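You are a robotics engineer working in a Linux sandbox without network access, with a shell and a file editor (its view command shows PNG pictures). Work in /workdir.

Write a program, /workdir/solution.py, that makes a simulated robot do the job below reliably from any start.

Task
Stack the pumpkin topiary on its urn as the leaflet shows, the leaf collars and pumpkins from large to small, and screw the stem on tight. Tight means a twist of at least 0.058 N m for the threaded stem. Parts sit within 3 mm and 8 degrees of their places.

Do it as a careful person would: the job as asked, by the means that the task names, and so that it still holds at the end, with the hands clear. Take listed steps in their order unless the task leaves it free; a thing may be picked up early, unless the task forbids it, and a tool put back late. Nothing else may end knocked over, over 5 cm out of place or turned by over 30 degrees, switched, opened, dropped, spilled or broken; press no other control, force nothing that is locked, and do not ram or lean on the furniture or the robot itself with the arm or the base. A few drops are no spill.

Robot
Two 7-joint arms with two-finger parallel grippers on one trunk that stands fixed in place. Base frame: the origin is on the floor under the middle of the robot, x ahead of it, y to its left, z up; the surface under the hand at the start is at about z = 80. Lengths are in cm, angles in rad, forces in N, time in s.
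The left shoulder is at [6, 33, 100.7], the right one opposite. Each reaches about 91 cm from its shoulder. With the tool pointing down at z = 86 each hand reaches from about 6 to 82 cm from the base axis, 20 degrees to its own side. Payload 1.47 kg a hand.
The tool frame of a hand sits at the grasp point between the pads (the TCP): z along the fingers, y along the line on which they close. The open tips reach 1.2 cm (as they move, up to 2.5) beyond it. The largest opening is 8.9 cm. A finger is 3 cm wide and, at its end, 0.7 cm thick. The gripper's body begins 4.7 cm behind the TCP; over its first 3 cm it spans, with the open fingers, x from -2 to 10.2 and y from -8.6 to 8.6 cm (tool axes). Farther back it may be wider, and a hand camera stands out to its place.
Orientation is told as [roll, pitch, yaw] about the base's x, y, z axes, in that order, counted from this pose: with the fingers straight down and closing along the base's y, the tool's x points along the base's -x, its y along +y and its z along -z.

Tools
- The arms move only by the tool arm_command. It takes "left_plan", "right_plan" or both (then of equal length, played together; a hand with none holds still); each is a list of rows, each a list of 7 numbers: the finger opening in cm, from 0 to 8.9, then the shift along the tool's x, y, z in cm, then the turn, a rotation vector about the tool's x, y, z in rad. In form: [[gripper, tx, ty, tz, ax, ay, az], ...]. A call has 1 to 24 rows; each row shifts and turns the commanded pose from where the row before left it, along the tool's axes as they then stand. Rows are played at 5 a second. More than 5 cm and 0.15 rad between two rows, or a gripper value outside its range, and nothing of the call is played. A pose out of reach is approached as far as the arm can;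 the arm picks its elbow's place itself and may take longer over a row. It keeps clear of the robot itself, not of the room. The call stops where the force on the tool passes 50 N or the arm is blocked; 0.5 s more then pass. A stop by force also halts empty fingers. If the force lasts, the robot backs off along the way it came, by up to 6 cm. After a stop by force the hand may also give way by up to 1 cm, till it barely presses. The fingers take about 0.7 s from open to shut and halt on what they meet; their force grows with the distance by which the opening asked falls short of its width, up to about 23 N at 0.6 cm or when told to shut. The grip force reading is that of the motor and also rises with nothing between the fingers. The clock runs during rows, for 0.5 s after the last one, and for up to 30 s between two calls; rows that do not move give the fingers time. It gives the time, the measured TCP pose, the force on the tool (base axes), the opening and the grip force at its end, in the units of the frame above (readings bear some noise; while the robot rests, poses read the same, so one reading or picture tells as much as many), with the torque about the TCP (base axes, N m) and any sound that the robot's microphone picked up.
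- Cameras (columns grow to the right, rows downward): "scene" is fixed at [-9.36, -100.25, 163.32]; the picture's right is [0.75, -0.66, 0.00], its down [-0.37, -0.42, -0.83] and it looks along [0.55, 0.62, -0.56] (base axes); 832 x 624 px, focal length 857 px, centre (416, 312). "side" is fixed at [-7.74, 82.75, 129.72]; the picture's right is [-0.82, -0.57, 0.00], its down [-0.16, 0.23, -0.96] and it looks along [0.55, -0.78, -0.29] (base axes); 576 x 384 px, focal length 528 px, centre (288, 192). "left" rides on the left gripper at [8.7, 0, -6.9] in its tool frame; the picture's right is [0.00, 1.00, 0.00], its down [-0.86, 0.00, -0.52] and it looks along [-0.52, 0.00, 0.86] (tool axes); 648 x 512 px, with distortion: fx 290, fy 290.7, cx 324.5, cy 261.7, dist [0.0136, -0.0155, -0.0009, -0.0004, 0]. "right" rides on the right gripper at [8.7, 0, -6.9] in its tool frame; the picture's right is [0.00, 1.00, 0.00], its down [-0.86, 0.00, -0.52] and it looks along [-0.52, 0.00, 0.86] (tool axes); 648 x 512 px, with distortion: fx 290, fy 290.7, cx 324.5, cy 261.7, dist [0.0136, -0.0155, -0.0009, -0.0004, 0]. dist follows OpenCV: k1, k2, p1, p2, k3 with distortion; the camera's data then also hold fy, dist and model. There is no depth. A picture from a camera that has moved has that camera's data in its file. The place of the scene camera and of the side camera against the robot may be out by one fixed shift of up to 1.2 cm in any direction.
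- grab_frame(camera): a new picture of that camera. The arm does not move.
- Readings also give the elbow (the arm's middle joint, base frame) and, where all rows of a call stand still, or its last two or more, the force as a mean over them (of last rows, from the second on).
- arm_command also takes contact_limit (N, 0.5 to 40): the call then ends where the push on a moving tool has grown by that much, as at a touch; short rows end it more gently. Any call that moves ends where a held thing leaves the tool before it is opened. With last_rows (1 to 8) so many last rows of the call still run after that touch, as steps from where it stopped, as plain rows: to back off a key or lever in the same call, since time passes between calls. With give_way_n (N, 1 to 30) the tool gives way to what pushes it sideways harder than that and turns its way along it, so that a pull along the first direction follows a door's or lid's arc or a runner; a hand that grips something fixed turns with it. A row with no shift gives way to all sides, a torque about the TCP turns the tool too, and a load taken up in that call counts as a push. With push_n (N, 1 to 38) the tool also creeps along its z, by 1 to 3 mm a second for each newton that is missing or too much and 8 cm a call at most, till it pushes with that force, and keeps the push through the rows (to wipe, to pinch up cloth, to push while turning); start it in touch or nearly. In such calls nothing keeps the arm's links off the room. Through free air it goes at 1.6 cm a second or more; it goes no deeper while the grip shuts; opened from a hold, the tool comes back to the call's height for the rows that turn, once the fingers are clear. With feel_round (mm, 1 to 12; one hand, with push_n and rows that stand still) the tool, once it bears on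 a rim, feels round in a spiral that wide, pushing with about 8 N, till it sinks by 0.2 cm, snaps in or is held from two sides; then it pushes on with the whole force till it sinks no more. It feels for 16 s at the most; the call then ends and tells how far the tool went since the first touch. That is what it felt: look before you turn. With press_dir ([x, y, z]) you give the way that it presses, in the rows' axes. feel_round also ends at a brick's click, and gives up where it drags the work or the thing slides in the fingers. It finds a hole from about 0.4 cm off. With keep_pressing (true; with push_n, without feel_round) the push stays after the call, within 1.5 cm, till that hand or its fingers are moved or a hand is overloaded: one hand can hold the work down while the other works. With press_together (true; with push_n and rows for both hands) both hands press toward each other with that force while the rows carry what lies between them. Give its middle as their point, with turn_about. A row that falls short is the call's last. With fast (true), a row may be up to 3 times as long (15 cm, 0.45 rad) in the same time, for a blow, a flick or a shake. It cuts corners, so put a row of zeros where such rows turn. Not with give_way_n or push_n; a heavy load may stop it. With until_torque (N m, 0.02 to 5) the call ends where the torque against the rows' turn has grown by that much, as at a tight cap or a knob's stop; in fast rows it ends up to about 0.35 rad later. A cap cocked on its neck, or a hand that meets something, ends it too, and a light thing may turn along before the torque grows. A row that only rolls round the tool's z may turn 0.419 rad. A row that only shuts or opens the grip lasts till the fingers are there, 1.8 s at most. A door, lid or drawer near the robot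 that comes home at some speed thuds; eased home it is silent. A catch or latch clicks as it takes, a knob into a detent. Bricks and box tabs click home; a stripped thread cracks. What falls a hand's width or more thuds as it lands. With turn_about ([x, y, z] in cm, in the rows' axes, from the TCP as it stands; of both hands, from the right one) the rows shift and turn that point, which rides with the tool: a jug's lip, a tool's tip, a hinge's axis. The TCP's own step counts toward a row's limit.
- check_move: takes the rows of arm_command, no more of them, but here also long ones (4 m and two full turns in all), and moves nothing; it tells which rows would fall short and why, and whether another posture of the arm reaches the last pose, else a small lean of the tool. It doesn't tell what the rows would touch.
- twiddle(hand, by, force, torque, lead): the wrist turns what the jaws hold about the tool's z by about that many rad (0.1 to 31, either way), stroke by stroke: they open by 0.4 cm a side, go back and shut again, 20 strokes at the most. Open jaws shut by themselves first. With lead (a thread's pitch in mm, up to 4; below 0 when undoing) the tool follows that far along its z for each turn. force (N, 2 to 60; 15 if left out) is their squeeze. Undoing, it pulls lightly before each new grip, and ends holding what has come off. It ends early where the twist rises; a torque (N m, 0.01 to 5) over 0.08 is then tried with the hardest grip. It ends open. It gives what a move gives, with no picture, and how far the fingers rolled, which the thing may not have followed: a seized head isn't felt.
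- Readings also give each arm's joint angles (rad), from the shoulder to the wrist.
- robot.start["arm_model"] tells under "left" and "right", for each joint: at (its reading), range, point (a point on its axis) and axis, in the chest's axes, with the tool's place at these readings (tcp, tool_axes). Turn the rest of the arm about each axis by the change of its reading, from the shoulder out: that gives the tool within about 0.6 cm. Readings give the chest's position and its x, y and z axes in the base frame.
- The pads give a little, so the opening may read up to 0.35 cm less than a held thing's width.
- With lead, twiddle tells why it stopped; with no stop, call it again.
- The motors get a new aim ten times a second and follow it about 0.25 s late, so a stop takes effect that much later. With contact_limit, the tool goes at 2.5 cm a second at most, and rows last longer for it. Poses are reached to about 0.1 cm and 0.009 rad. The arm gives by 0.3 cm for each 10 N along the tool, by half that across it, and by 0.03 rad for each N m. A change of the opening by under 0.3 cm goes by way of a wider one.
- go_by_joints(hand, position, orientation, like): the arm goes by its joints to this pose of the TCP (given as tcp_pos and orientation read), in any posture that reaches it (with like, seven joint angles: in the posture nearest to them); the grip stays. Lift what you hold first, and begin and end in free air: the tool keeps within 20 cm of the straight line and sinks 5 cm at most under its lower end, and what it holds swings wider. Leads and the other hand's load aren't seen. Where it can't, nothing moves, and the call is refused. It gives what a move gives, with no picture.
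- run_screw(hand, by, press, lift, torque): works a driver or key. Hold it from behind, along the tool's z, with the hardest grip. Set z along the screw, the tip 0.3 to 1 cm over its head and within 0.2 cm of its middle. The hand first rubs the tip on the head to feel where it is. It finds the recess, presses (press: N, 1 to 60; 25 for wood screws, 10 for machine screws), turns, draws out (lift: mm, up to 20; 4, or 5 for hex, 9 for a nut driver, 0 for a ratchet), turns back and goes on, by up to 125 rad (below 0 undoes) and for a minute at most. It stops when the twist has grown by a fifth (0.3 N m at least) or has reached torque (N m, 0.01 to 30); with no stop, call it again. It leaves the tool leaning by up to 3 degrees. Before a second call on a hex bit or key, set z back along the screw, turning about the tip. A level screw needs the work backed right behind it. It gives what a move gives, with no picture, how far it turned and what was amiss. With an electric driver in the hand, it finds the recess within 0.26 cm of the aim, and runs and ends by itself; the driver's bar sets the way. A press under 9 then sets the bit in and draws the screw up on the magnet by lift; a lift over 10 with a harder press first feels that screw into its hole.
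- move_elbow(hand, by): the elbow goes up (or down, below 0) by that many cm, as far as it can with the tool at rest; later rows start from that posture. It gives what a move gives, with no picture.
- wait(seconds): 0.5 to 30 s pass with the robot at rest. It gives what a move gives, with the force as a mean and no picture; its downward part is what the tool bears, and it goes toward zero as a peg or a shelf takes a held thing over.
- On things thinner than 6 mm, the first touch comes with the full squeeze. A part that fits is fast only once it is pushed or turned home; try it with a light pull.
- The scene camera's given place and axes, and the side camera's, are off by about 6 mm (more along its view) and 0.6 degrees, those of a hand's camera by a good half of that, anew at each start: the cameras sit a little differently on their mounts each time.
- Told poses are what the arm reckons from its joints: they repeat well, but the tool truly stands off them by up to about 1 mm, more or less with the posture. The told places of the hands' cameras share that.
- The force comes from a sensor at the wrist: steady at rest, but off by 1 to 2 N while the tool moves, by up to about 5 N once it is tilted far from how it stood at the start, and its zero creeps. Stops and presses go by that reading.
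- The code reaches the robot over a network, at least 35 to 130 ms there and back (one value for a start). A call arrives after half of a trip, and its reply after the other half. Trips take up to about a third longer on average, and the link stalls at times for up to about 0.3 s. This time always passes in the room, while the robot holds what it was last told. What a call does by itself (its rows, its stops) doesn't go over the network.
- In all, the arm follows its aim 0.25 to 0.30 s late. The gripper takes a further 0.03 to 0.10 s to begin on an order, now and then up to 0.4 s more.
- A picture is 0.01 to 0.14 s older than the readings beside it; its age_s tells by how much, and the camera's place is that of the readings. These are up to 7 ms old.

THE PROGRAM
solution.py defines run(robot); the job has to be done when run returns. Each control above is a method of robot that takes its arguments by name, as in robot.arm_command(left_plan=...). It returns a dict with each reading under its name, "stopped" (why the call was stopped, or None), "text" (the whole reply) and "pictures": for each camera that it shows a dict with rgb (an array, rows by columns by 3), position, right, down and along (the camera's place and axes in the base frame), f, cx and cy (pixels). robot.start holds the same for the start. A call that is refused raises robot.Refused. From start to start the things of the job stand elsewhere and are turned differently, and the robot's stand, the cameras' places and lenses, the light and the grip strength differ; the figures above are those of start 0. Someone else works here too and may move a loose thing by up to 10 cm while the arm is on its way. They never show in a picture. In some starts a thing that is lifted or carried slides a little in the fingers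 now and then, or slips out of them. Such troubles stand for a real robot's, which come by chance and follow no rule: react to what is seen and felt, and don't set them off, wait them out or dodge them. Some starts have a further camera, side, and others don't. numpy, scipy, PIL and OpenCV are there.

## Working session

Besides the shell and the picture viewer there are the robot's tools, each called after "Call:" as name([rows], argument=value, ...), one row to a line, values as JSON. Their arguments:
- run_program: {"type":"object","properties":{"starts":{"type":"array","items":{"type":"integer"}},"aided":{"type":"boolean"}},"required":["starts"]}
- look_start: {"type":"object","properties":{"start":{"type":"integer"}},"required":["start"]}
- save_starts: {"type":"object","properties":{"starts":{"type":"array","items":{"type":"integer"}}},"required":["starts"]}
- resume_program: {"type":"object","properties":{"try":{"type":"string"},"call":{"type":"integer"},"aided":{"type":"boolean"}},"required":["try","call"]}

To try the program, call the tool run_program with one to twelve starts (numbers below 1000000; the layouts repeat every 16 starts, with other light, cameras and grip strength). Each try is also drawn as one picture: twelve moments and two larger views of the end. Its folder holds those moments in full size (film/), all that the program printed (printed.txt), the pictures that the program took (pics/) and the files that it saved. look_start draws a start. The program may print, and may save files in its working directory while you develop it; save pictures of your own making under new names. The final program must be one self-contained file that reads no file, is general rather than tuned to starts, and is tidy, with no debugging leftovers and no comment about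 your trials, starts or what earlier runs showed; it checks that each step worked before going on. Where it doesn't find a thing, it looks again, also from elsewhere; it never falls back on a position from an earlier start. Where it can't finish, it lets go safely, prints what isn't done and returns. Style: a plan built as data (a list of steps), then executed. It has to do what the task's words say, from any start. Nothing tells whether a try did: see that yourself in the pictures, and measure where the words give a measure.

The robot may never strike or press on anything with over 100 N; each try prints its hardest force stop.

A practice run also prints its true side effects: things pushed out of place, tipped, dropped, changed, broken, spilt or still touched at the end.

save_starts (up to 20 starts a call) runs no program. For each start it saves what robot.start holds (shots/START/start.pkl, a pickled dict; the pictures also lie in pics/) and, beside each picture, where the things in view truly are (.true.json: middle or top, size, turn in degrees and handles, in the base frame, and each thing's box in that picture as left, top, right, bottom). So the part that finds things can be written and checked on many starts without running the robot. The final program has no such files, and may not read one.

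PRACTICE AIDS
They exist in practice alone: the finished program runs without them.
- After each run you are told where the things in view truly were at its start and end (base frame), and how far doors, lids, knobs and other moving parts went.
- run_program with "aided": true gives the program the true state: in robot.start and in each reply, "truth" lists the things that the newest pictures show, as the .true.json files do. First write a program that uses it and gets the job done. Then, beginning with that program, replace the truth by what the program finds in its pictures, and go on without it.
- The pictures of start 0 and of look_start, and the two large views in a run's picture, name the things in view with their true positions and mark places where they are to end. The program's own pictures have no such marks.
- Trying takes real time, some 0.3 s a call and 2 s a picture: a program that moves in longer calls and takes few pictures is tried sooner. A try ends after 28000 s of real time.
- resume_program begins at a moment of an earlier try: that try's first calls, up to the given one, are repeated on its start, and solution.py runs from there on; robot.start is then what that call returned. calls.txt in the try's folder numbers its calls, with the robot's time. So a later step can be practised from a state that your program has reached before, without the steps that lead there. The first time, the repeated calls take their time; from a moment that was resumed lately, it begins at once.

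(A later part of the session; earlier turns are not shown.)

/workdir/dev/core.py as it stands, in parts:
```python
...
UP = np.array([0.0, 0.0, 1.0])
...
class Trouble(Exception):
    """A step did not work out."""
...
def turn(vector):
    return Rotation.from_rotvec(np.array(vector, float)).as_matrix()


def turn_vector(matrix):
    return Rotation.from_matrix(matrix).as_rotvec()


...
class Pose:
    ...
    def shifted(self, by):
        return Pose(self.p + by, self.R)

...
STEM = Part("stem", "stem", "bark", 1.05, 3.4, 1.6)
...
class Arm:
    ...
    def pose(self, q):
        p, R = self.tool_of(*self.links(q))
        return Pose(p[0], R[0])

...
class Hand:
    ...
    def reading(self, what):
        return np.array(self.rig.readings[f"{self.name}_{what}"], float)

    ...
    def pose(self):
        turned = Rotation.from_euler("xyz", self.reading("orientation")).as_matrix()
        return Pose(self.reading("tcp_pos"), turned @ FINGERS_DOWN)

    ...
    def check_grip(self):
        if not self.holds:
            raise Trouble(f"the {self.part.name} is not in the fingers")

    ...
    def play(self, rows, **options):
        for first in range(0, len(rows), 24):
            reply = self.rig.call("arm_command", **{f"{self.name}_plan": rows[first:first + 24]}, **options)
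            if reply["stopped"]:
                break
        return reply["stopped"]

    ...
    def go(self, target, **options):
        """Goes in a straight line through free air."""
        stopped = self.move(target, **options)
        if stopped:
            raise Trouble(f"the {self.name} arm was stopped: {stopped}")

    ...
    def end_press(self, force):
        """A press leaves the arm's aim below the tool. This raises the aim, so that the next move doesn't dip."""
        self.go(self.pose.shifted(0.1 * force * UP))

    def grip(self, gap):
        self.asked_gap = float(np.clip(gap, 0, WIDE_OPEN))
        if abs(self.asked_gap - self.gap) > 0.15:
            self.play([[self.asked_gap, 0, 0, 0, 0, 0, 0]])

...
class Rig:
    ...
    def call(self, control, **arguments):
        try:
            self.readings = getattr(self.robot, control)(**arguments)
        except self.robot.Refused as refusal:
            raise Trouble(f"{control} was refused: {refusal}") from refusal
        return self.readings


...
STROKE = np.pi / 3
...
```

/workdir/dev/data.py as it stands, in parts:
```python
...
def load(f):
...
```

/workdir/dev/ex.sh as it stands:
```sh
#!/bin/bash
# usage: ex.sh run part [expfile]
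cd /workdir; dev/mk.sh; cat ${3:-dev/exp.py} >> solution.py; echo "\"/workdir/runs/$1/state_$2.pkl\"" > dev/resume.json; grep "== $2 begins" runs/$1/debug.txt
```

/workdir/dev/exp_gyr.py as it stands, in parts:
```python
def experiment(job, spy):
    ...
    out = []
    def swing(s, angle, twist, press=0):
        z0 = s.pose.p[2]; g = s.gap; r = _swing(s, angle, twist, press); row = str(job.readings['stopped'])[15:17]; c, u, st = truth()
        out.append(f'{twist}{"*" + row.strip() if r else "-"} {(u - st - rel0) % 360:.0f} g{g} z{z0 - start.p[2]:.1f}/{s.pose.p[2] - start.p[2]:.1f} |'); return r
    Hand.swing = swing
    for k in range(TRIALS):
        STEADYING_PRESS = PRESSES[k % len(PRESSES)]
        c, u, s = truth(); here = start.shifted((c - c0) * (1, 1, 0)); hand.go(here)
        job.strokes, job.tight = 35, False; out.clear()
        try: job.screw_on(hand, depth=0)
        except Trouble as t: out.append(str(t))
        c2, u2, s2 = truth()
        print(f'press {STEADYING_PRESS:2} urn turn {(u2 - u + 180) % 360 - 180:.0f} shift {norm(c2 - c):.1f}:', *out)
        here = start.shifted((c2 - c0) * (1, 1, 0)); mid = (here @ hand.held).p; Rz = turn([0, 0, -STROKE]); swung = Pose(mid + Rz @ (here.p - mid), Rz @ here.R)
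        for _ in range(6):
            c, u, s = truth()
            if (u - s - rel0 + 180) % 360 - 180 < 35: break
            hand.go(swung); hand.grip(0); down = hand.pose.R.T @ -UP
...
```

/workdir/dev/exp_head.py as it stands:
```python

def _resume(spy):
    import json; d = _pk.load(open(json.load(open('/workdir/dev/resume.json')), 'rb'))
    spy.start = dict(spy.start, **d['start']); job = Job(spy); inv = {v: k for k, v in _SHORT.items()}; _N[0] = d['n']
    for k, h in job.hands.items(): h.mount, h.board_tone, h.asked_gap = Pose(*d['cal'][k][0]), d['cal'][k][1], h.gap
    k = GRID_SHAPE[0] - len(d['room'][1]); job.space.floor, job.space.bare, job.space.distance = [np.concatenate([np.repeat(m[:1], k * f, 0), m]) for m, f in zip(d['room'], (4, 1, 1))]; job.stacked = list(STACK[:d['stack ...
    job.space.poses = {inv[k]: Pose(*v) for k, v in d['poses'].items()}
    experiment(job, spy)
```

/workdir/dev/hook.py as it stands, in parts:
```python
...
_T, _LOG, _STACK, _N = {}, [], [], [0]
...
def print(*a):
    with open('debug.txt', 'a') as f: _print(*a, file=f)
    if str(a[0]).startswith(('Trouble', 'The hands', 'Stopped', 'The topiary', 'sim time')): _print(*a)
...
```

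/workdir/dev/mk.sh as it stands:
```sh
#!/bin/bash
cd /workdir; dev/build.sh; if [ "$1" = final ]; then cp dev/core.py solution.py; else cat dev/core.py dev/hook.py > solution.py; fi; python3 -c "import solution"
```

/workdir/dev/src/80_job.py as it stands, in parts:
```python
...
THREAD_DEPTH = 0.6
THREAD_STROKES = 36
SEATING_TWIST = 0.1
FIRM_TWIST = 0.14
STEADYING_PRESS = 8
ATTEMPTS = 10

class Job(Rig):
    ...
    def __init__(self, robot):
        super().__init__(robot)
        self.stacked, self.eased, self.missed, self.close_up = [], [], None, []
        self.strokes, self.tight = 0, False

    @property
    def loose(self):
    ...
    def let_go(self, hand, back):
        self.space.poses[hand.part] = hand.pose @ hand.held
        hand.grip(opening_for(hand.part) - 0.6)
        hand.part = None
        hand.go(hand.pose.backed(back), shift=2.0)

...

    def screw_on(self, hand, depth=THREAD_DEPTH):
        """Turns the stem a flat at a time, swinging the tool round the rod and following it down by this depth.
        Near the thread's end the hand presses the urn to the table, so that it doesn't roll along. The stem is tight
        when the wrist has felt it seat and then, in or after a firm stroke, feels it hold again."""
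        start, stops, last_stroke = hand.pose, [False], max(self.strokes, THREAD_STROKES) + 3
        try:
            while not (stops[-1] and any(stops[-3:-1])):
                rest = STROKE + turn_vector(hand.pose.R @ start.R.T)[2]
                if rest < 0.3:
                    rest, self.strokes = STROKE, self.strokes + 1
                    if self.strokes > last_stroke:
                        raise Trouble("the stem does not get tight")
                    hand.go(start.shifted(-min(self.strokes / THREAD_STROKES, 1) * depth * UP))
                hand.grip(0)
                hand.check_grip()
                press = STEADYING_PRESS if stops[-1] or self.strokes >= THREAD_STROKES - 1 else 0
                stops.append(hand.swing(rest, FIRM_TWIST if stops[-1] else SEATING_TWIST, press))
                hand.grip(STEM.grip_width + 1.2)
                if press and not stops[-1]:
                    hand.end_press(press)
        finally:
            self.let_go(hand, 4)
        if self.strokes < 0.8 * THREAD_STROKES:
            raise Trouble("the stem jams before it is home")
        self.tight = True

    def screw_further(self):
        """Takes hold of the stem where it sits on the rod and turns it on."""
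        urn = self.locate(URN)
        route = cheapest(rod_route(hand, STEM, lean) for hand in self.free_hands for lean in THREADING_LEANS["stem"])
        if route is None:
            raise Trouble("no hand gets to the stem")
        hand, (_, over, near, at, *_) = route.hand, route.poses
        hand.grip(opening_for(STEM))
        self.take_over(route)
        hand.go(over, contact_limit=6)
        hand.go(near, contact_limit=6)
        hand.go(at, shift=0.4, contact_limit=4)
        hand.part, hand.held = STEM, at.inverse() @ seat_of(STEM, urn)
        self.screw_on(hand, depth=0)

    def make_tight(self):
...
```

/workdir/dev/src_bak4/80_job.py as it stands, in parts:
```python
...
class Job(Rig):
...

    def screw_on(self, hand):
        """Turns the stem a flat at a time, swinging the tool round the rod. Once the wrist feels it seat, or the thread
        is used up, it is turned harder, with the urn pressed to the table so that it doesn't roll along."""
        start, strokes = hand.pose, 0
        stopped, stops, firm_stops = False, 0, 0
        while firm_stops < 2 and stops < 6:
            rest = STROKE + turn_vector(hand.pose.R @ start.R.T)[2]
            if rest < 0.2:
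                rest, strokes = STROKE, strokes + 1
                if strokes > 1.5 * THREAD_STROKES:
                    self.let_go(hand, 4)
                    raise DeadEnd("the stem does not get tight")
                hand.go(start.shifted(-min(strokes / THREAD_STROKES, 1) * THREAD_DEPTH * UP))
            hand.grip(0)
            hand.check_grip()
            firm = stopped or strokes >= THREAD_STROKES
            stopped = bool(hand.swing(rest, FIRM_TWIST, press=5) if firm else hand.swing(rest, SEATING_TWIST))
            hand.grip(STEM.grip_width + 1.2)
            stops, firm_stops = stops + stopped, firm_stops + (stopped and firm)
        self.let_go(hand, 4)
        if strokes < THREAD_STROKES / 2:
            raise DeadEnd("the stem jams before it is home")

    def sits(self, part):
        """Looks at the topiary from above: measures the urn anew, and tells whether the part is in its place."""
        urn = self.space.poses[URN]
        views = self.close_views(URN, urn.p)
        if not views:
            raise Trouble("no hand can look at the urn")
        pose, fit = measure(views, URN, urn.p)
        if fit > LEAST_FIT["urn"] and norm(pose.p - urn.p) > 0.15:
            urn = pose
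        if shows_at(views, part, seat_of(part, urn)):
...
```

```bash
cd /workdir && cp -r dev/src dev/src_bak5 && python3 - <<'EOF'
import re
p='dev/src/80_job.py'; s=open(p).read()
a=s.index('    def screw_on(self'); b=s.index('    def screw_further(self')
s=s[:a]+'''    def screw_on(self, hand):
        self.strokes, self.halts = 0, 0
        self.turn_stem(hand, THREAD_DEPTH)

    def turn_stem(self, hand, depth):
        """Turns the stem a flat at a time, swinging the tool round the rod and following it down by this depth.
        Near the thread's end the hand presses the urn to the table, so that it doesn't roll along. One rise of the
        twist may be mere rubbing, so the stem counts as tight when it has halted several strokes at the thread's end."""
        start, streak, last_stroke = hand.pose, 0, max(self.strokes, THREAD_STROKES) + SPARE_STROKES
        try:
            while not self.tight:
                rest = STROKE + turn_vector(hand.pose.R @ start.R.T)[2]
                if rest < 0.3:
                    rest, self.strokes = STROKE, self.strokes + 1
                    if self.strokes > last_stroke:
                        raise Trouble("the stem does not get tight")
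                    hand.go(start.shifted(-min(self.strokes / THREAD_STROKES, 1) * depth * UP))
                hand.grip(0)
                hand.check_grip()
                press = STEADYING_PRESS if streak or self.strokes >= THREAD_STROKES - 1 else 0
                streak = streak + 1 if hand.swing(rest, FIRM_TWIST if streak else SEATING_TWIST, press) else 0
                hand.grip(STEM.grip_width + 1.2)
                if streak and self.strokes >= THREAD_STROKES:
                    self.halts += 1
                elif streak > JAM_HALTS:
                    raise Trouble("the stem jams before it is home")
                elif press and not streak:
                    hand.end_press(press)
        finally:
            self.let_go(hand, 4)

'''+s[b:]
s=s.replace('''        self.screw_on(hand, depth=0)
''','''        self.turn_stem(hand, 0)
''')
s=s.replace('''        self.strokes, self.tight = 0, False

''','''        self.strokes, self.halts = 0, 0

    @property
    def tight(self):
        return self.halts >= TIGHT_HALTS

''')
s=s.replace('''THREAD_STROKES = 36
''','''THREAD_STROKES = 36
SPARE_STROKES = 6
TIGHT_HALTS = 3
JAM_HALTS = 6
''')
open(p,'w').write(s)
p='dev/exp_gyr.py'; s=open(p).read()
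s=s.replace("job.strokes, job.tight = 35, False","job.strokes, job.halts = 35, 0").replace("job.screw_on(hand, depth=0)","job.turn_stem(hand, 0)")
s=s.replace("""f'{twist}{"*" + row.strip() if r else "-"} {(u - st - rel0) % 360:.0f} g{g} z{z0 - start.p[2]:.1f}/{s.pose.p[2] - start.p[2]:.1f} |'""","""f's{job.strokes} {twist}{"*" + row.strip() if r else "-"} {(u - st - rel0) % 360:.0f} g{g} |'""")
open(p,'w').write(s)
EOF
awk 'length>120' dev/src/*.py
(cat dev/exp_head.py dev/exp_gyr.py; echo "LOGF='/workdir/runs/056_start220/log.pkl'; TRIALS=12; PRESSES=(8,)") > /tmp/e.py; dev/ex.sh 056_start220 stem /tmp/e.py; sed -n '588,596p' runs/056_start220/calls.txt
```

```text
        twist may be mere rubbing, so the stem counts as tight when it has halted several strokes at the thread's end."""
== stem begins after call 415
588 1007.2 s arm_command
589 1010.1 s arm_command
590 1010.1 s grab_frame
591 1011.3 s arm_command
592 1013.5 s arm_command
593 1014.5 s arm_command
594 1018.5 s arm_command
595 1018.5 s grab_frame
596 1019.5 s arm_command
```

Call:
resume_program(try="056_start220", call=592, aided=true)

```text
start 220: the program ran to its end; ended at 1414 s after 382 calls; force stops 0; side effects: none; picture: runs/058_start220/film.png
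truly, at the start (base frame, cm): topiary urn middle [67.5, 1.9, 91.5], turned 79.0 degrees; leaf collar middle [71.2, -40.2, 81.3], turned -81.0 degrees; large topiary pumpkin middle [54.3, 27.8, 83.1], turned -178.0 degrees; leaf collar middle [49.1, -20.6, 81.1], turned -9.0 degrees; middle-sized topiary pumpkin middle [49.8, -2.1, 81.9], turned -38.0 degrees; leaf collar middle [51.6, -39.9, 81.4], turned -55.0 degrees; small topiary pumpkin middle [60.2, 14.3, 82.5], turned -157.0 degrees; threaded stem middle [58.1, -7.1, 81.7], turned 145.0 degrees; mini pumpkin middle [56.7, 43.0, 83.6], turned 118.0 degrees; topiary pumpkin board middle [61.1, 22.6, 80.4], turned -96.0 degrees; mini pumpkin middle [63.0, 44.5, 83.6], turned -5.0 degrees; wooden crate middle [60.0, 51.0, 85.5], turned 0.0 degrees; tall foam gourd middle [62.0, 51.7, 87.5], turned -76.0 degrees; topiary collar board middle [62.6, -26.8, 80.4], turned -89.0 degrees
truly, at the end (base frame, cm): topiary urn middle [67.4, 2.2, 91.5], turned 86.0 degrees; leaf collar middle [67.5, 2.2, 86.8], turned 26.0 degrees; large topiary pumpkin middle [67.4, 2.2, 89.8], turned 145.0 degrees; leaf collar middle [67.3, 2.2, 92.8], turned -78.0 degrees; middle-sized topiary pumpkin middle [67.3, 2.2, 95.5], turned -35.0 degrees; leaf collar middle [67.3, 2.2, 98.2], turned -66.0 degrees; small topiary pumpkin middle [67.3, 2.2, 100.6], turned -158.0 degrees; threaded stem middle [67.4, 2.2, 103.9], turned -48.0 degrees; topiary leaflet middle [88.3, 2.1, 93.3], turned -91.0 degrees; topiary pumpkin board middle [61.1, 22.6, 80.4], turned -96.0 degrees; topiary collar board middle [62.8, -25.9, 80.4], turned -86.0 degrees; lantern door middle [101.1, 11.8, 92.6], turned to 0.0 degrees (shut 0.0, open 120.0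); lantern middle [108.6, 12.3, 97.8], turned 0.0 degrees; middle bench drawer middle [45.7, -4.0, 66.9], slid to 0.0 (shut 0.0, open 36.0)
truly, parts that move: middle bench drawer slides from 0 (shut) to 360 (open) mm: 0 at the start, 0 to 0 on the way, 0 at the end; lantern door turns from 0 (shut) to 120 (open) degrees: 0 at the start, 0 to 0 on the way, 0 at the end
sim time 1413.6 calls 797 pics 0 cpu 3
```

```bash
cd /workdir && grep "^press" runs/058_start220/debug.txt; (cat dev/exp_head.py dev/exp_gyr.py; echo "LOGF='/workdir/runs/049_start211/log.pkl'; TRIALS=12; PRESSES=(8,)") > /tmp/e.py; dev/ex.sh 047_start211 stem /tmp/e.py
```

```text
press  8 urn turn 0 shift 0.0: s35 0.1*13 57 g1.57 | s36 0.14*5 63 g1.57 | s36 0.14*5 70 g1.57 | s36 0.14*4 72 g1.57 |
press  8 urn turn 1 shift 0.0: s35 0.1*13 61 g1.57 | s36 0.14*6 71 g1.57 | s36 0.14*5 73 g1.57 | s36 0.14*4 75 g1.57 |
press  8 urn turn 2 shift 0.0: s35 0.1*10 52 g1.59 | s35 0.14- 67 g1.59 | s36 0.1*5 69 g1.57 | s36 0.14*5 71 g1.57 | s36 0.14*5 71 g1.57 |
press  8 urn turn 1 shift 0.1: s35 0.1*8 36 g1.57 | s35 0.14*9 62 g1.57 | s36 0.14*5 70 g1.57 | s36 0.14*4 72 g1.57 | s36 0.14*5 75 g1.57 |
press  8 urn turn 0 shift 0.1: s35 0.1*12 60 g1.59 | s36 0.14*6 71 g1.59 | s36 0.14*4 73 g1.57 | s36 0.14*4 75 g1.57 |
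press  8 urn turn 1 shift 0.0: s35 0.1*11 56 g1.57 | s36 0.14*5 60 g1.59 | s36 0.14*5 66 g1.59 | s36 0.14*8 68 g1.59 |
press  8 urn turn 2 shift 0.0: s35 0.1*11 53 g1.57 | s36 0.14*7 68 g1.59 | s36 0.14*5 69 g1.59 | s36 0.14*5 69 g1.59 |
press  8 urn turn 0 shift 0.0: s35 0.1*11 54 g1.57 | s36 0.14*6 66 g1.59 | s36 0.14*5 67 g1.59 | s36 0.14*5 66 g1.59 |
press  8 urn turn 0 shift 0.1: s35 0.1*10 43 g1.57 | s35 0.14*8 63 g1.57 | s36 0.14*6 73 g1.59 | s36 0.14*4 75 g1.59 | s36 0.14*4 76 g1.57 |
press  8 urn turn 1 shift 0.0: s35 0.1*10 51 g1.57 | s35 0.14*7 69 g1.57 | s36 0.14*5 74 g1.57 | s36 0.14*4 75 g1.57 | s36 0.14*4 76 g1.57 |
press  8 urn turn 1 shift 0.1: s35 0.1*11 58 g1.57 | s35 0.14*5 63 g1.57 | s36 0.14*6 74 g1.59 | s36 0.14*4 76 g1.59 | s36 0.14*4 76 g1.57 |
press  8 urn turn 0 shift 0.0: s35 0.1*11 59 g1.57 | s36 0.14*7 72 g1.59 | s36 0.14*5 69 g1.59 | s36 0.14*6 75 g1.57 |
== stem begins after call 313
```

Call:
resume_program(try="049_start211", call=478, aided=true)

```text
start 211: the program ran to its end; ended at 1899 s after 991 calls; force stops 0; side effects: none; picture: runs/059_start211/film.png
truly, at the start (base frame, cm): topiary urn middle [70.2, -13.7, 91.5], turned 180.0 degrees; leaf collar middle [75.2, -42.2, 81.7], turned 111.0 degrees; large topiary pumpkin middle [56.0, -15.0, 82.2], turned -37.0 degrees; leaf collar middle [68.7, -24.1, 80.8], turned -81.0 degrees; middle-sized topiary pumpkin middle [48.6, 4.1, 81.9], turned 161.0 degrees; leaf collar middle [58.4, -51.1, 81.7], turned -168.0 degrees; small topiary pumpkin middle [57.0, -25.2, 81.6], turned -130.0 degrees; threaded stem middle [65.1, -36.1, 82.6], turned -19.0 degrees; topiary pumpkin board middle [66.5, 6.6, 80.4], turned -95.0 degrees
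truly, at the end (base frame, cm): topiary urn middle [72.7, -12.0, 91.5], turned 15.0 degrees; leaf collar middle [72.7, -12.1, 86.8], turned -27.0 degrees; large topiary pumpkin middle [72.7, -12.0, 89.8], turned 143.0 degrees; leaf collar middle [72.7, -12.1, 92.8], turned 143.0 degrees; middle-sized topiary pumpkin middle [72.7, -12.1, 95.5], turned -36.0 degrees; leaf collar middle [72.7, -12.1, 98.2], turned 73.0 degrees; small topiary pumpkin middle [72.7, -12.1, 100.6], turned 60.0 degrees; threaded stem middle [72.7, -12.0, 103.9], turned -109.0 degrees; topiary leaflet middle [92.5, -17.0, 93.3], turned -90.0 degrees; topiary pumpkin board middle [66.5, 6.6, 80.4], turned -95.0 degrees; lantern door middle [106.1, -3.2, 92.6], turned to 0.0 degrees (shut 0.0, open 120.0); topiary collar board middle [69.0, -40.5, 80.4], turned -90.0 degrees; lantern middle [113.6, -2.7, 97.8], turned 0.0 degrees; middle bench drawer middle [50.7, -19.0, 66.9], slid to 0.0 (shut 0.0, open 36.0)
truly, parts that move: lantern door turns from 0 (shut) to 120 (open) degrees: 0 at the start, 0 to 0 on the way, 0 at the end; middle bench drawer slides from 0 (shut) to 360 (open) mm: 0 at the start, 0 to 0 on the way, 0 at the end; left bench drawer slides from 0 (shut) to 360 (open) mm: 0 at the start, 0 to 0 on the way, 0 at the end; right bench drawer slides from 0 (shut) to 360 (open) mm: 0 at the start, 0 to 0 on the way, 0 at the end
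sim time 1898.7 calls 1304 pics 0 cpu 7
```

```bash
cd /workdir && grep "^press" runs/059_start211/debug.txt | sed 's/ g1\.5[0-9]//g'
```

```text
press  8 urn turn -100 shift 2.7: s35 0.1- 60 | s36 0.1*11 78 | s37 0.14*13 80 | s38 0.14- 81 | s39 0.1- 82 | the right arm was stopped: stopped in row 3 (right hand): the held thing left the tool; the commanded pose is now the measured one
press  8 urn turn -84 shift 1.2: s35 0.1- 68 | s36 0.1*5 70 | s36 0.14*6 76 | s36 0.14- 80 | s37 0.1- 82 | s38 0.1- 82 g1.73 | s39 0.1*6 82 |
press  8 urn turn -11 shift 0.7: s35 0.1- 74 | s35 0.1- 74 | s35 0.1- 74 | s35 0.1- 74 | s35 0.1- 74 | s35 0.1- 74 | s35 0.1- 75 | s35 0.1- 74 | s35 0.1- 74 | s35 0.1- 75 | s35 0.1- 75 | the stem is not in the fingers
press  8 urn turn -5 shift 0.3: s35 0.1- 75 | s35 0.1- 75 | s35 0.1- 75 | s35 0.1- 75 | s35 0.1- 75 | s35 0.1- 75 | s35 0.1- 75 | s35 0.1- 75 | s35 0.1- 75 | s35 0.1- 75 | s35 0.1- 75 | s35 0.1- 75 | s35 0.1- 75 | s35 0.1- 75 | the stem is not in the fingers
press  8 urn turn 0 shift 0.1: s35 0.1*5 74 | s35 0.14*8 78 | s35 0.14*5 78 | s35 0.14*5 78 | s35 0.14*5 79 | s35 0.14*9 80 | s36 0.14*8 81 | s36 0.14*5 81 | s36 0.14*5 81 |
press  8 urn turn 0 shift 0.1: s35 0.1- 341 | s35 0.1- 32 | s36 0.1- 40 | s36 0.1- 40 | s36 0.1- 41 | s36 0.1- 41 | s36 0.1- 41 | s36 0.1- 41 | s36 0.1- 41 | s36 0.1- 41 | s36 0.1- 42 | s36 0.1- 42 | s36 0.1- 42 | s36 0.1- 42 | the stem is not in the fingers
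press  8 urn turn 0 shift 0.0: s35 0.1- 49 | s35 0.1- 49 | s35 0.1- 49 | s35 0.1- 49 | s35 0.1- 49 | s35 0.1- 49 | s35 0.1- 49 | s35 0.1- 49 | s35 0.1- 49 | s35 0.1- 48 | s35 0.1- 48 | the stem is not in the fingers
press  8 urn turn 0 shift 0.0: s35 0.1- 56 | s35 0.1- 56 | s35 0.1- 57 | s35 0.1- 57 | s35 0.1- 57 | s35 0.1- 57 | s35 0.1- 57 | s35 0.1- 57 | s35 0.1- 57 | s35 0.1- 57 | s35 0.1- 57 | the stem is not in the fingers
press  8 urn turn 0 shift 0.0: s35 0.1- 64 | s35 0.1- 64 | s35 0.1- 65 | s35 0.1- 65 | s35 0.1- 65 | s35 0.1- 65 | s35 0.1- 65 | s35 0.1- 65 | s35 0.1- 65 | s35 0.1- 66 | s35 0.1- 66 | s35 0.1- 66 | the stem is not in the fingers
press  8 urn turn 0 shift 0.0: s35 0.1*6 72 | s35 0.14*5 75 | s35 0.14*5 77 | s35 0.14*5 77 | s35 0.14*5 78 | s35 0.14*5 78 | s35 0.14*6 79 | the stem jams before it is home
press  8 urn turn -79 shift 0.8: s35 0.1- 42 | s36 0.1*13 72 | s37 0.14- 79 | s38 0.1*10 79 g1.65 | s38 0.14- 80 | s39 0.1*4 80 |
press  8 urn turn 1 shift 0.0: s35 0.1- 31 | s36 0.1*11 68 | s36 0.14*6 73 | s37 0.14*8 77 |
```

```bash
cd /workdir && cat > dev/exp_static.py <<'EOF'
def experiment(job, spy):
    L = _pk.load(open(LOGF, 'rb'))
    e = [e for e in L if e['part'] == 'stem'][1]
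    hand = job.hands[e['cam']]; hand.part, hand.held = STEM, Pose(*e['held']); hand.asked_gap = 2.8
    def truth():
        spy.grab_frame(camera='scene'); u, t = _T['urn'], _T['stem']
        return np.array(t['centre']), u['yaw'], t['yaw']
    def axial():
        F, T = hand.reading('force'), hand.reading('wrist_torque'); r = hand.pose.R @ hand.held.p / 100
        return (T - np.cross(r, F))[2], T[2], F
    start = hand.pose; c0, u0, s0 = truth(); rel0 = (u0 - s0) % 360
    print('press lever', hand.pose.R @ hand.held.p)
    def swung(a):
        mid = (start @ hand.held).p; Rz = turn([0, 0, -a]); return Pose(mid + Rz @ (start.p - mid), Rz @ start.R)
    for k in range(TRIALS):
        c, u, s = truth(); a = np.radians((s0 - s + 8) % 60 - 8); step = np.radians(STEPS[k])
        if a + step > np.radians(66): a -= STROKE
        hand.go(swung(a)); t_open0 = axial(); hand.grip(0); t_shut0 = axial(); down = hand.pose.R.T @ -UP
        n = max(1, round(step / 0.06))
        hand.play([[0] * 7] * 2 + [[0, 0, 0, 0, *(step / n * down).tolist()]] * n, turn_about=hand.held.p.tolist(), push_n=8, press_dir=down.tolist())
        t1 = axial(); g = hand.gap; job.call('wait', seconds=0.5); t2 = axial(); c, u, s = truth()
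        hand.grip(2.8); t3 = axial(); hand.end_press(8)
        print(f'press hand {np.degrees(a):.0f}+{STEPS[k]} rel {(u - s - rel0 + 30) % 360 - 30:.0f} urn {u - u0:.0f} gap {g} | shut0 {t_shut0[0] - t_open0[0]:.3f} load {t1[0] - t3[0]:.3f} later {t2[0] - t3[0]:.3f} raw {t1[1] - t3[1]:.2f} base {t_open0[0]:.3f} {t3[0]:.3f} F {t1[2] - t3[2]}')
EOF
(cat dev/exp_head.py dev/exp_static.py; echo "LOGF='/workdir/runs/056_start220/log.pkl'; STEPS=[12,12,12]+[6]*5+[10]*5+[15]*4+[20]*3+[25]*3+[30]*3; TRIALS=len(STEPS)") > /tmp/e.py; dev/ex.sh 056_start220 stem /tmp/e.py
```

```text
== stem begins after call 415
```

Call:
resume_program(try="056_start220", call=592, aided=true)

```text
start 220: the program ran to its end; ended at 1207 s after 209 calls; force stops 0; side effects: none; picture: runs/060_start220/film.png
truly, at the start (base frame, cm): topiary urn middle [67.5, 1.9, 91.5], turned 79.0 degrees; leaf collar middle [71.2, -40.2, 81.3], turned -81.0 degrees; large topiary pumpkin middle [54.3, 27.8, 83.1], turned -178.0 degrees; leaf collar middle [49.1, -20.6, 81.1], turned -9.0 degrees; middle-sized topiary pumpkin middle [49.8, -2.1, 81.9], turned -38.0 degrees; leaf collar middle [51.6, -39.9, 81.4], turned -55.0 degrees; small topiary pumpkin middle [60.2, 14.3, 82.5], turned -157.0 degrees; threaded stem middle [58.1, -7.1, 81.7], turned 145.0 degrees; mini pumpkin middle [56.7, 43.0, 83.6], turned 118.0 degrees; topiary pumpkin board middle [61.1, 22.6, 80.4], turned -96.0 degrees; mini pumpkin middle [63.0, 44.5, 83.6], turned -5.0 degrees; wooden crate middle [60.0, 51.0, 85.5], turned 0.0 degrees; tall foam gourd middle [62.0, 51.7, 87.5], turned -76.0 degrees; topiary collar board middle [62.6, -26.8, 80.4], turned -89.0 degrees
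truly, at the end (base frame, cm): topiary urn middle [67.4, 2.3, 91.5], turned -62.0 degrees; leaf collar middle [67.4, 2.2, 86.8], turned -122.0 degrees; large topiary pumpkin middle [67.4, 2.3, 89.8], turned -4.0 degrees; leaf collar middle [67.5, 2.3, 92.8], turned 133.0 degrees; middle-sized topiary pumpkin middle [67.5, 2.3, 95.5], turned 175.0 degrees; leaf collar middle [67.5, 2.3, 98.2], turned 144.0 degrees; small topiary pumpkin middle [67.5, 2.3, 100.6], turned 51.0 degrees; threaded stem middle [67.4, 2.3, 103.9], turned 88.0 degrees; topiary leaflet middle [88.3, 2.1, 93.3], turned -91.0 degrees; topiary pumpkin board middle [61.1, 22.6, 80.4], turned -96.0 degrees; topiary collar board middle [62.8, -25.9, 80.4], turned -86.0 degrees; lantern door middle [101.1, 11.8, 92.6], turned to 0.0 degrees (shut 0.0, open 120.0); middle bench drawer middle [45.7, -4.0, 66.9], slid to 0.0 (shut 0.0, open 36.0); lantern middle [108.6, 12.3, 97.8], turned 0.0 degrees
truly, parts that move: lantern door turns from 0 (shut) to 120 (open) degrees: 0 at the start, 0 to 0 on the way, 0 at the end; middle bench drawer slides from 0 (shut) to 360 (open) mm: 0 at the start, 0 to 0 on the way, 0 at the end
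sim time 1207.3 calls 624 pics 0 cpu 2
```

```bash
cd /workdir && grep "^press" runs/060_start220/debug.txt; (cat dev/exp_head.py dev/exp_static.py; echo "LOGF='/workdir/runs/049_start211/log.pkl'; STEPS=[12,12,12,12]+[6]*5+[10]*5+[15]*4+[20]*3+[25]*3+[30]*3; TRIALS=len(STEPS)") > /tmp/e.py; dev/ex.sh 047_start211 stem /tmp/e.py
```

```text
press lever [-0.01  0.99 -1.8 ]
press hand 0+12 rel 12 urn 0 gap 1.57 | shut0 -0.016 load -0.002 later 0.020 raw 0.02 base 0.025 0.025 F [-2.5 -1.1  9. ]
press hand 13+12 rel 25 urn 0 gap 1.57 | shut0 0.009 load -0.007 later 0.023 raw -0.01 base 0.002 0.048 F [ 0.3 -0.1  7.5]
press hand 25+12 rel 37 urn 0 gap 1.57 | shut0 0.003 load 0.018 later 0.012 raw 0.02 base 0.037 0.060 F [-1.8 -2.1  8.6]
press hand 37+6 rel 42 urn 0 gap 1.57 | shut0 -0.011 load -0.003 later 0.008 raw 0.00 base 0.069 0.059 F [-2.3 -2.   8.5]
press hand 42+6 rel 48 urn 0 gap 1.57 | shut0 -0.031 load 0.010 later 0.010 raw 0.02 base 0.060 0.059 F [-3.2 -1.6  9. ]
press hand 48+6 rel 54 urn 0 gap 1.57 | shut0 -0.008 load 0.030 later -0.011 raw 0.04 base 0.048 0.071 F [-3.  -1.   9.1]
press hand -6+6 rel 59 urn 0 gap 1.57 | shut0 -0.012 load 0.083 later 0.008 raw 0.05 base 0.015 0.002 F [3.3 1.5 8.3]
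press hand -1+6 rel 65 urn 0 gap 1.57 | shut0 -0.021 load 0.066 later 0.032 raw 0.05 base -0.010 0.003 F [1.7 1.1 8.1]
press hand 5+10 rel 75 urn 0 gap 1.57 | shut0 -0.009 load 0.079 later 0.027 raw 0.09 base 0.004 0.036 F [-1.8 -2.7  8.2]
press hand 15+10 rel 80 urn -4 gap 1.57 | shut0 0.033 load 0.210 later 0.046 raw 0.22 base 0.025 0.037 F [-1.4 -0.6  8.2]
press hand 24+10 rel 82 urn -11 gap 1.57 | shut0 0.028 load 0.037 later 0.008 raw 0.04 base 0.048 0.083 F [1.9 3.3 8. ]
press hand 33+10 rel 82 urn -12 gap 1.59 | shut0 -0.041 load 0.105 later 0.031 raw 0.08 base 0.082 0.082 F [ 2.1 -1.4  7.4]
press hand 34+10 rel 83 urn -13 gap 1.59 | shut0 -0.017 load 0.122 later 0.063 raw 0.13 base 0.069 0.093 F [-2.3 -1.3  9.1]
press hand 36+15 rel 84 urn -13 gap 1.59 | shut0 0.021 load 0.132 later 0.046 raw 0.12 base 0.048 0.082 F [ 1.4 -0.4  8.2]
press hand 37+15 rel 85 urn -13 gap 1.59 | shut0 -0.012 load 0.117 later 0.056 raw 0.11 base 0.071 0.104 F [ 0.7 -0.3  7.9]
press hand 38+15 rel 86 urn -13 gap 1.59 | shut0 -0.027 load 0.102 later 0.061 raw 0.11 base 0.071 0.105 F [0.2 1.2 8.3]
press hand 39+15 rel 86 urn -14 gap 1.59 | shut0 -0.071 load 0.075 later 0.055 raw 0.09 base 0.126 0.094 F [-1.   1.1  7.5]
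press hand 40+20 rel 88 urn -16 gap 1.59 | shut0 -0.050 load 0.134 later 0.113 raw 0.16 base 0.114 0.071 F [-2.2  1.7  9.1]
press hand 44+20 rel 88 urn -35 gap 1.57 | shut0 -0.013 load 0.090 later 0.038 raw 0.06 base 0.090 0.094 F [ 2.8 -1.9  8.1]
press hand 3+20 rel 88 urn -54 gap 1.57 | shut0 0.013 load -0.004 later -0.014 raw -0.01 base 0.035 0.102 F [-0.9 -3.6  9. ]
press hand 22+25 rel 89 urn -67 gap 1.59 | shut0 0.008 load 0.135 later 0.049 raw 0.14 base 0.058 0.060 F [-2.1 -1.4  8.7]
press hand 36+25 rel 90 urn -90 gap 1.57 | shut0 -0.023 load 0.052 later 0.032 raw 0.05 base 0.093 0.083 F [-3.2 -2.1  9.6]
press hand 0+25 rel 89 urn -113 gap 1.57 | shut0 -0.014 load 0.093 later 0.053 raw 0.08 base 0.025 0.072 F [-0.2 -3.4  8.9]
press hand 22+30 rel 91 urn -125 gap 1.59 | shut0 0.014 load 0.076 later 0.037 raw 0.09 base 0.061 0.071 F [-3.4 -1.  10.4]
press hand 36+30 rel 91 urn -131 gap 1.57 | shut0 0.006 load 0.101 later 0.038 raw 0.11 base 0.060 0.081 F [-0.3  0.8  9.2]
press hand -18+30 rel 92 urn -139 gap 1.57 | shut0 0.030 load 0.153 later 0.076 raw 0.17 base -0.008 0.061 F [-1.1  1.8  9.4]
== stem begins after call 313
```

Call:
resume_program(try="049_start211", call=478, aided=true)

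```text
start 211: the program ran to its end; ended at 1030 s after 217 calls; force stops 0; side effects: none; picture: runs/061_start211/film.png
truly, at the start (base frame, cm): topiary urn middle [70.2, -13.7, 91.5], turned 180.0 degrees; leaf collar middle [75.2, -42.2, 81.7], turned 111.0 degrees; large topiary pumpkin middle [56.0, -15.0, 82.2], turned -37.0 degrees; leaf collar middle [68.7, -24.1, 80.8], turned -81.0 degrees; middle-sized topiary pumpkin middle [48.6, 4.1, 81.9], turned 161.0 degrees; leaf collar middle [58.4, -51.1, 81.7], turned -168.0 degrees; small topiary pumpkin middle [57.0, -25.2, 81.6], turned -130.0 degrees; threaded stem middle [65.1, -36.1, 82.6], turned -19.0 degrees; topiary pumpkin board middle [66.5, 6.6, 80.4], turned -95.0 degrees
truly, at the end (base frame, cm): topiary urn middle [70.7, -13.1, 91.5], turned 164.0 degrees; leaf collar middle [70.7, -13.1, 86.8], turned 123.0 degrees; large topiary pumpkin middle [70.7, -13.2, 89.8], turned -67.0 degrees; leaf collar middle [70.7, -13.1, 92.8], turned -69.0 degrees; middle-sized topiary pumpkin middle [70.7, -13.1, 95.5], turned 110.0 degrees; leaf collar middle [70.8, -13.1, 98.2], turned -143.0 degrees; small topiary pumpkin middle [70.6, -13.1, 100.6], turned -156.0 degrees; threaded stem middle [70.7, -13.1, 103.9], turned -14.0 degrees; topiary leaflet middle [92.5, -17.0, 93.3], turned -90.0 degrees; topiary pumpkin board middle [66.5, 6.6, 80.4], turned -95.0 degrees; topiary collar board middle [69.0, -40.5, 80.4], turned -90.0 degrees; lantern door middle [106.1, -3.2, 92.6], turned to 0.0 degrees (shut 0.0, open 120.0); middle bench drawer middle [50.7, -19.0, 66.9], slid to 0.0 (shut 0.0, open 36.0)
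truly, parts that move: lantern door turns from 0 (shut) to 120 (open) degrees: 0 at the start, 0 to 0 on the way, 0 at the end; middle bench drawer slides from 0 (shut) to 360 (open) mm: 0 at the start, 0 to 0 on the way, 0 at the end
sim time 1029.7 calls 530 pics 0 cpu 2
```

```bash
cd /workdir && grep "^press" runs/061_start211/debug.txt
```

```text
press lever [ 0.01  0.92 -1.72]
press hand 0+12 rel 12 urn 0 gap 1.59 | shut0 -0.004 load -0.011 later -0.009 raw 0.00 base -0.055 -0.056 F [-1.2  0.3  8.2]
press hand 12+12 rel 24 urn 0 gap 1.59 | shut0 -0.006 load 0.011 later 0.001 raw 0.02 base -0.066 -0.066 F [-1.4 -0.7  7.4]
press hand 24+12 rel 35 urn 0 gap 1.59 | shut0 -0.007 load 0.010 later 0.002 raw 0.03 base -0.066 -0.057 F [-2.6  0.1  7.4]
press hand 35+12 rel 47 urn 0 gap 1.59 | shut0 0.011 load 0.005 later -0.016 raw 0.02 base -0.078 -0.055 F [-2.6 -0.2  7.4]
press hand 47+6 rel 53 urn 0 gap 1.59 | shut0 0.010 load 0.027 later 0.027 raw 0.04 base -0.055 -0.066 F [-2.6 -0.2  7.6]
press hand -7+6 rel 59 urn 0 gap 1.59 | shut0 0.023 load 0.034 later 0.009 raw 0.04 base -0.055 -0.045 F [-0.7 -0.5  7.9]
press hand -1+6 rel 64 urn 0 gap 1.59 | shut0 -0.001 load 0.035 later 0.006 raw 0.05 base -0.055 -0.043 F [-1.7 -1.1  8.1]
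press hand 4+6 rel 69 urn 0 gap 1.59 | shut0 0.012 load 0.058 later 0.016 raw 0.07 base -0.056 -0.055 F [-1.4 -0.3  8. ]
press hand 9+6 rel 73 urn 0 gap 1.59 | shut0 0.019 load 0.077 later 0.023 raw 0.09 base -0.056 -0.056 F [-1.4  0.4  7.4]
press hand 13+10 rel 74 urn -1 gap 1.59 | shut0 0.017 load 0.049 later -0.013 raw 0.08 base -0.067 -0.056 F [-3.9 -0.5  7.8]
press hand 15+10 rel 75 urn -1 gap 1.59 | shut0 0.023 load 0.054 later -0.022 raw 0.07 base -0.067 -0.055 F [-2.1 -0.4  7.2]
press hand 16+10 rel 75 urn -1 gap 1.59 | shut0 0.013 load 0.046 later 0.015 raw 0.07 base -0.077 -0.055 F [-3.1 -0.5  8.1]
press hand 16+10 rel 76 urn -1 gap 1.59 | shut0 0.052 load 0.056 later -0.012 raw 0.06 base -0.066 -0.067 F [-0.6 -0.2  7.6]
press hand 17+10 rel 77 urn -1 gap 1.59 | shut0 0.039 load 0.060 later 0.029 raw 0.08 base -0.067 -0.056 F [-3.1 -1.3  8.1]
press hand 18+15 rel 77 urn -1 gap 1.57 | shut0 0.011 load 0.078 later 0.016 raw 0.09 base -0.066 -0.055 F [-2.1 -0.8  6.8]
press hand 18+15 rel 78 urn -1 gap 1.57 | shut0 0.008 load 0.046 later 0.014 raw 0.06 base -0.067 -0.056 F [-2.  -0.3  7.2]
press hand 19+15 rel 78 urn -1 gap 1.57 | shut0 0.026 load 0.071 later 0.042 raw 0.09 base -0.067 -0.066 F [-2.8 -0.6  6.9]
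press hand 19+15 rel 79 urn -1 gap 1.57 | shut0 -0.010 load 0.011 later -0.012 raw 0.02 base -0.046 -0.034 F [-1.3 -0.2  6. ]
press hand 20+20 rel 80 urn -1 gap 1.57 | shut0 -0.008 load 0.112 later 0.051 raw 0.12 base -0.067 -0.067 F [-2.  -1.   7.2]
press hand 21+20 rel 80 urn -1 gap 1.57 | shut0 0.001 load 0.074 later 0.022 raw 0.09 base -0.055 -0.045 F [-2.9 -0.7  6.8]
press hand 21+20 rel 81 urn -1 gap 1.57 | shut0 -0.001 load 0.065 later 0.023 raw 0.08 base -0.033 -0.056 F [-3.1 -1.   7.2]
press hand 22+25 rel 82 urn -3 gap 1.57 | shut0 -0.005 load 0.097 later 0.055 raw 0.11 base -0.045 -0.057 F [-2.2 -0.2  7.2]
press hand 25+25 rel 83 urn -5 gap 1.57 | shut0 0.002 load 0.091 later 0.030 raw 0.12 base -0.045 -0.046 F [-2.4  2.   6.7]
press hand 28+25 rel 83 urn -9 gap 1.57 | shut0 0.045 load 0.104 later 0.032 raw 0.13 base -0.057 -0.067 F [-1.   2.7  7.5]
press hand 32+30 rel 85 urn -13 gap 1.57 | shut0 0.024 load 0.097 later 0.034 raw 0.11 base -0.068 -0.057 F [1.9 2.6 6.7]
press hand -22+30 rel 85 urn -13 gap 1.59 | shut0 -0.002 load -0.031 later -0.031 raw -0.04 base -0.037 -0.001 F [ 1.1 -0.3 -0.4]
press hand -22+30 rel 85 urn -15 gap 1.57 | shut0 -0.016 load -0.001 later -0.020 raw -0.03 base -0.015 -0.023 F [ 3.1 -0.2  7. ]
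```

```bash
cd /workdir; grep -n "STROKE" dev/src/*.py; sed -n '/^def rod_route/,/^def /p' dev/src/75_grip.py; sed -n '/^class Pose/,/^def /p' dev/src/10_geom.py
```

```text
dev/src/75_grip.py:5:STROKE = np.pi / 3
dev/src/75_grip.py:89:            swung = tool_at(part, seat_of(part, urn).shifted(UP), yaw - STROKE, lean)
dev/src/80_job.py:12:THREAD_STROKES = 36
dev/src/80_job.py:13:SPARE_STROKES = 6
dev/src/80_job.py:282:        start, streak, last_stroke = hand.pose, 0, max(self.strokes, THREAD_STROKES) + SPARE_STROKES
dev/src/80_job.py:285:                rest = STROKE + turn_vector(hand.pose.R @ start.R.T)[2]
dev/src/80_job.py:287:                    rest, self.strokes = STROKE, self.strokes + 1
dev/src/80_job.py:290:                    hand.go(start.shifted(-min(self.strokes / THREAD_STROKES, 1) * depth * UP))
dev/src/80_job.py:293:                press = STEADYING_PRESS if streak or self.strokes >= THREAD_STROKES - 1 else 0
dev/src/80_job.py:296:                if streak and self.strokes >= THREAD_STROKES:
def rod_route(hand, part, lean):
    """The best route from a look at the urn over the rod, down to the part's seat and away, or None.
    For the stem it takes in the swing of a stroke."""
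    urn, ways = hand.rig.space.poses[URN], []
    for yaw in YAWS:
        over, seat = (tool_at(part, pose, yaw, lean) for pose in (over_rod(part, urn, 2.2), seat_of(part, urn)))
        if part is STEM:
            swung = tool_at(part, seat_of(part, urn).shifted(UP), yaw - STROKE, lean)
            ending = [seat.backed(4.5), seat, swung, swung.backed(3.5)]
        else:
            ending = [seat, seat.backed(BACK_OFF + 1)]
        ways.append([over.shifted(UP - (3 + 9 * lean) * heading(yaw)), over, *ending])
    return hand.best_way(ways, opening_for(part), 2 * lean * (part is STEM), (part,), least=0.5)


def threading_grasp(hands, part, pose):
class Pose:
    p: np.ndarray
    R: np.ndarray

    def __matmul__(self, other):
        return Pose(self.p + self.R @ other.p, self.R @ other.R)

    def inverse(self):
        return Pose(-self.R.T @ self.p, self.R.T)

    def apply(self, points):
        return np.asarray(points, float) @ self.R.T + self.p

    def shifted(self, by):
        return Pose(self.p + by, self.R)

    def backed(self, by):
        return self.shifted(-by * self.R[:, 2])

    def towards(self, other, share):
        return Pose(self.p + share * (other.p - self.p), self.R @ turn(share * turn_vector(self.R.T @ other.R)))

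    def steps_to(self, other, shift, angle):
        return max(1, math.ceil(max(norm(other.p - self.p) / shift, norm(turn_vector(self.R.T @ other.R)) / angle)))

    @property
    def axis(self):
        return self.R[:, 2]
```

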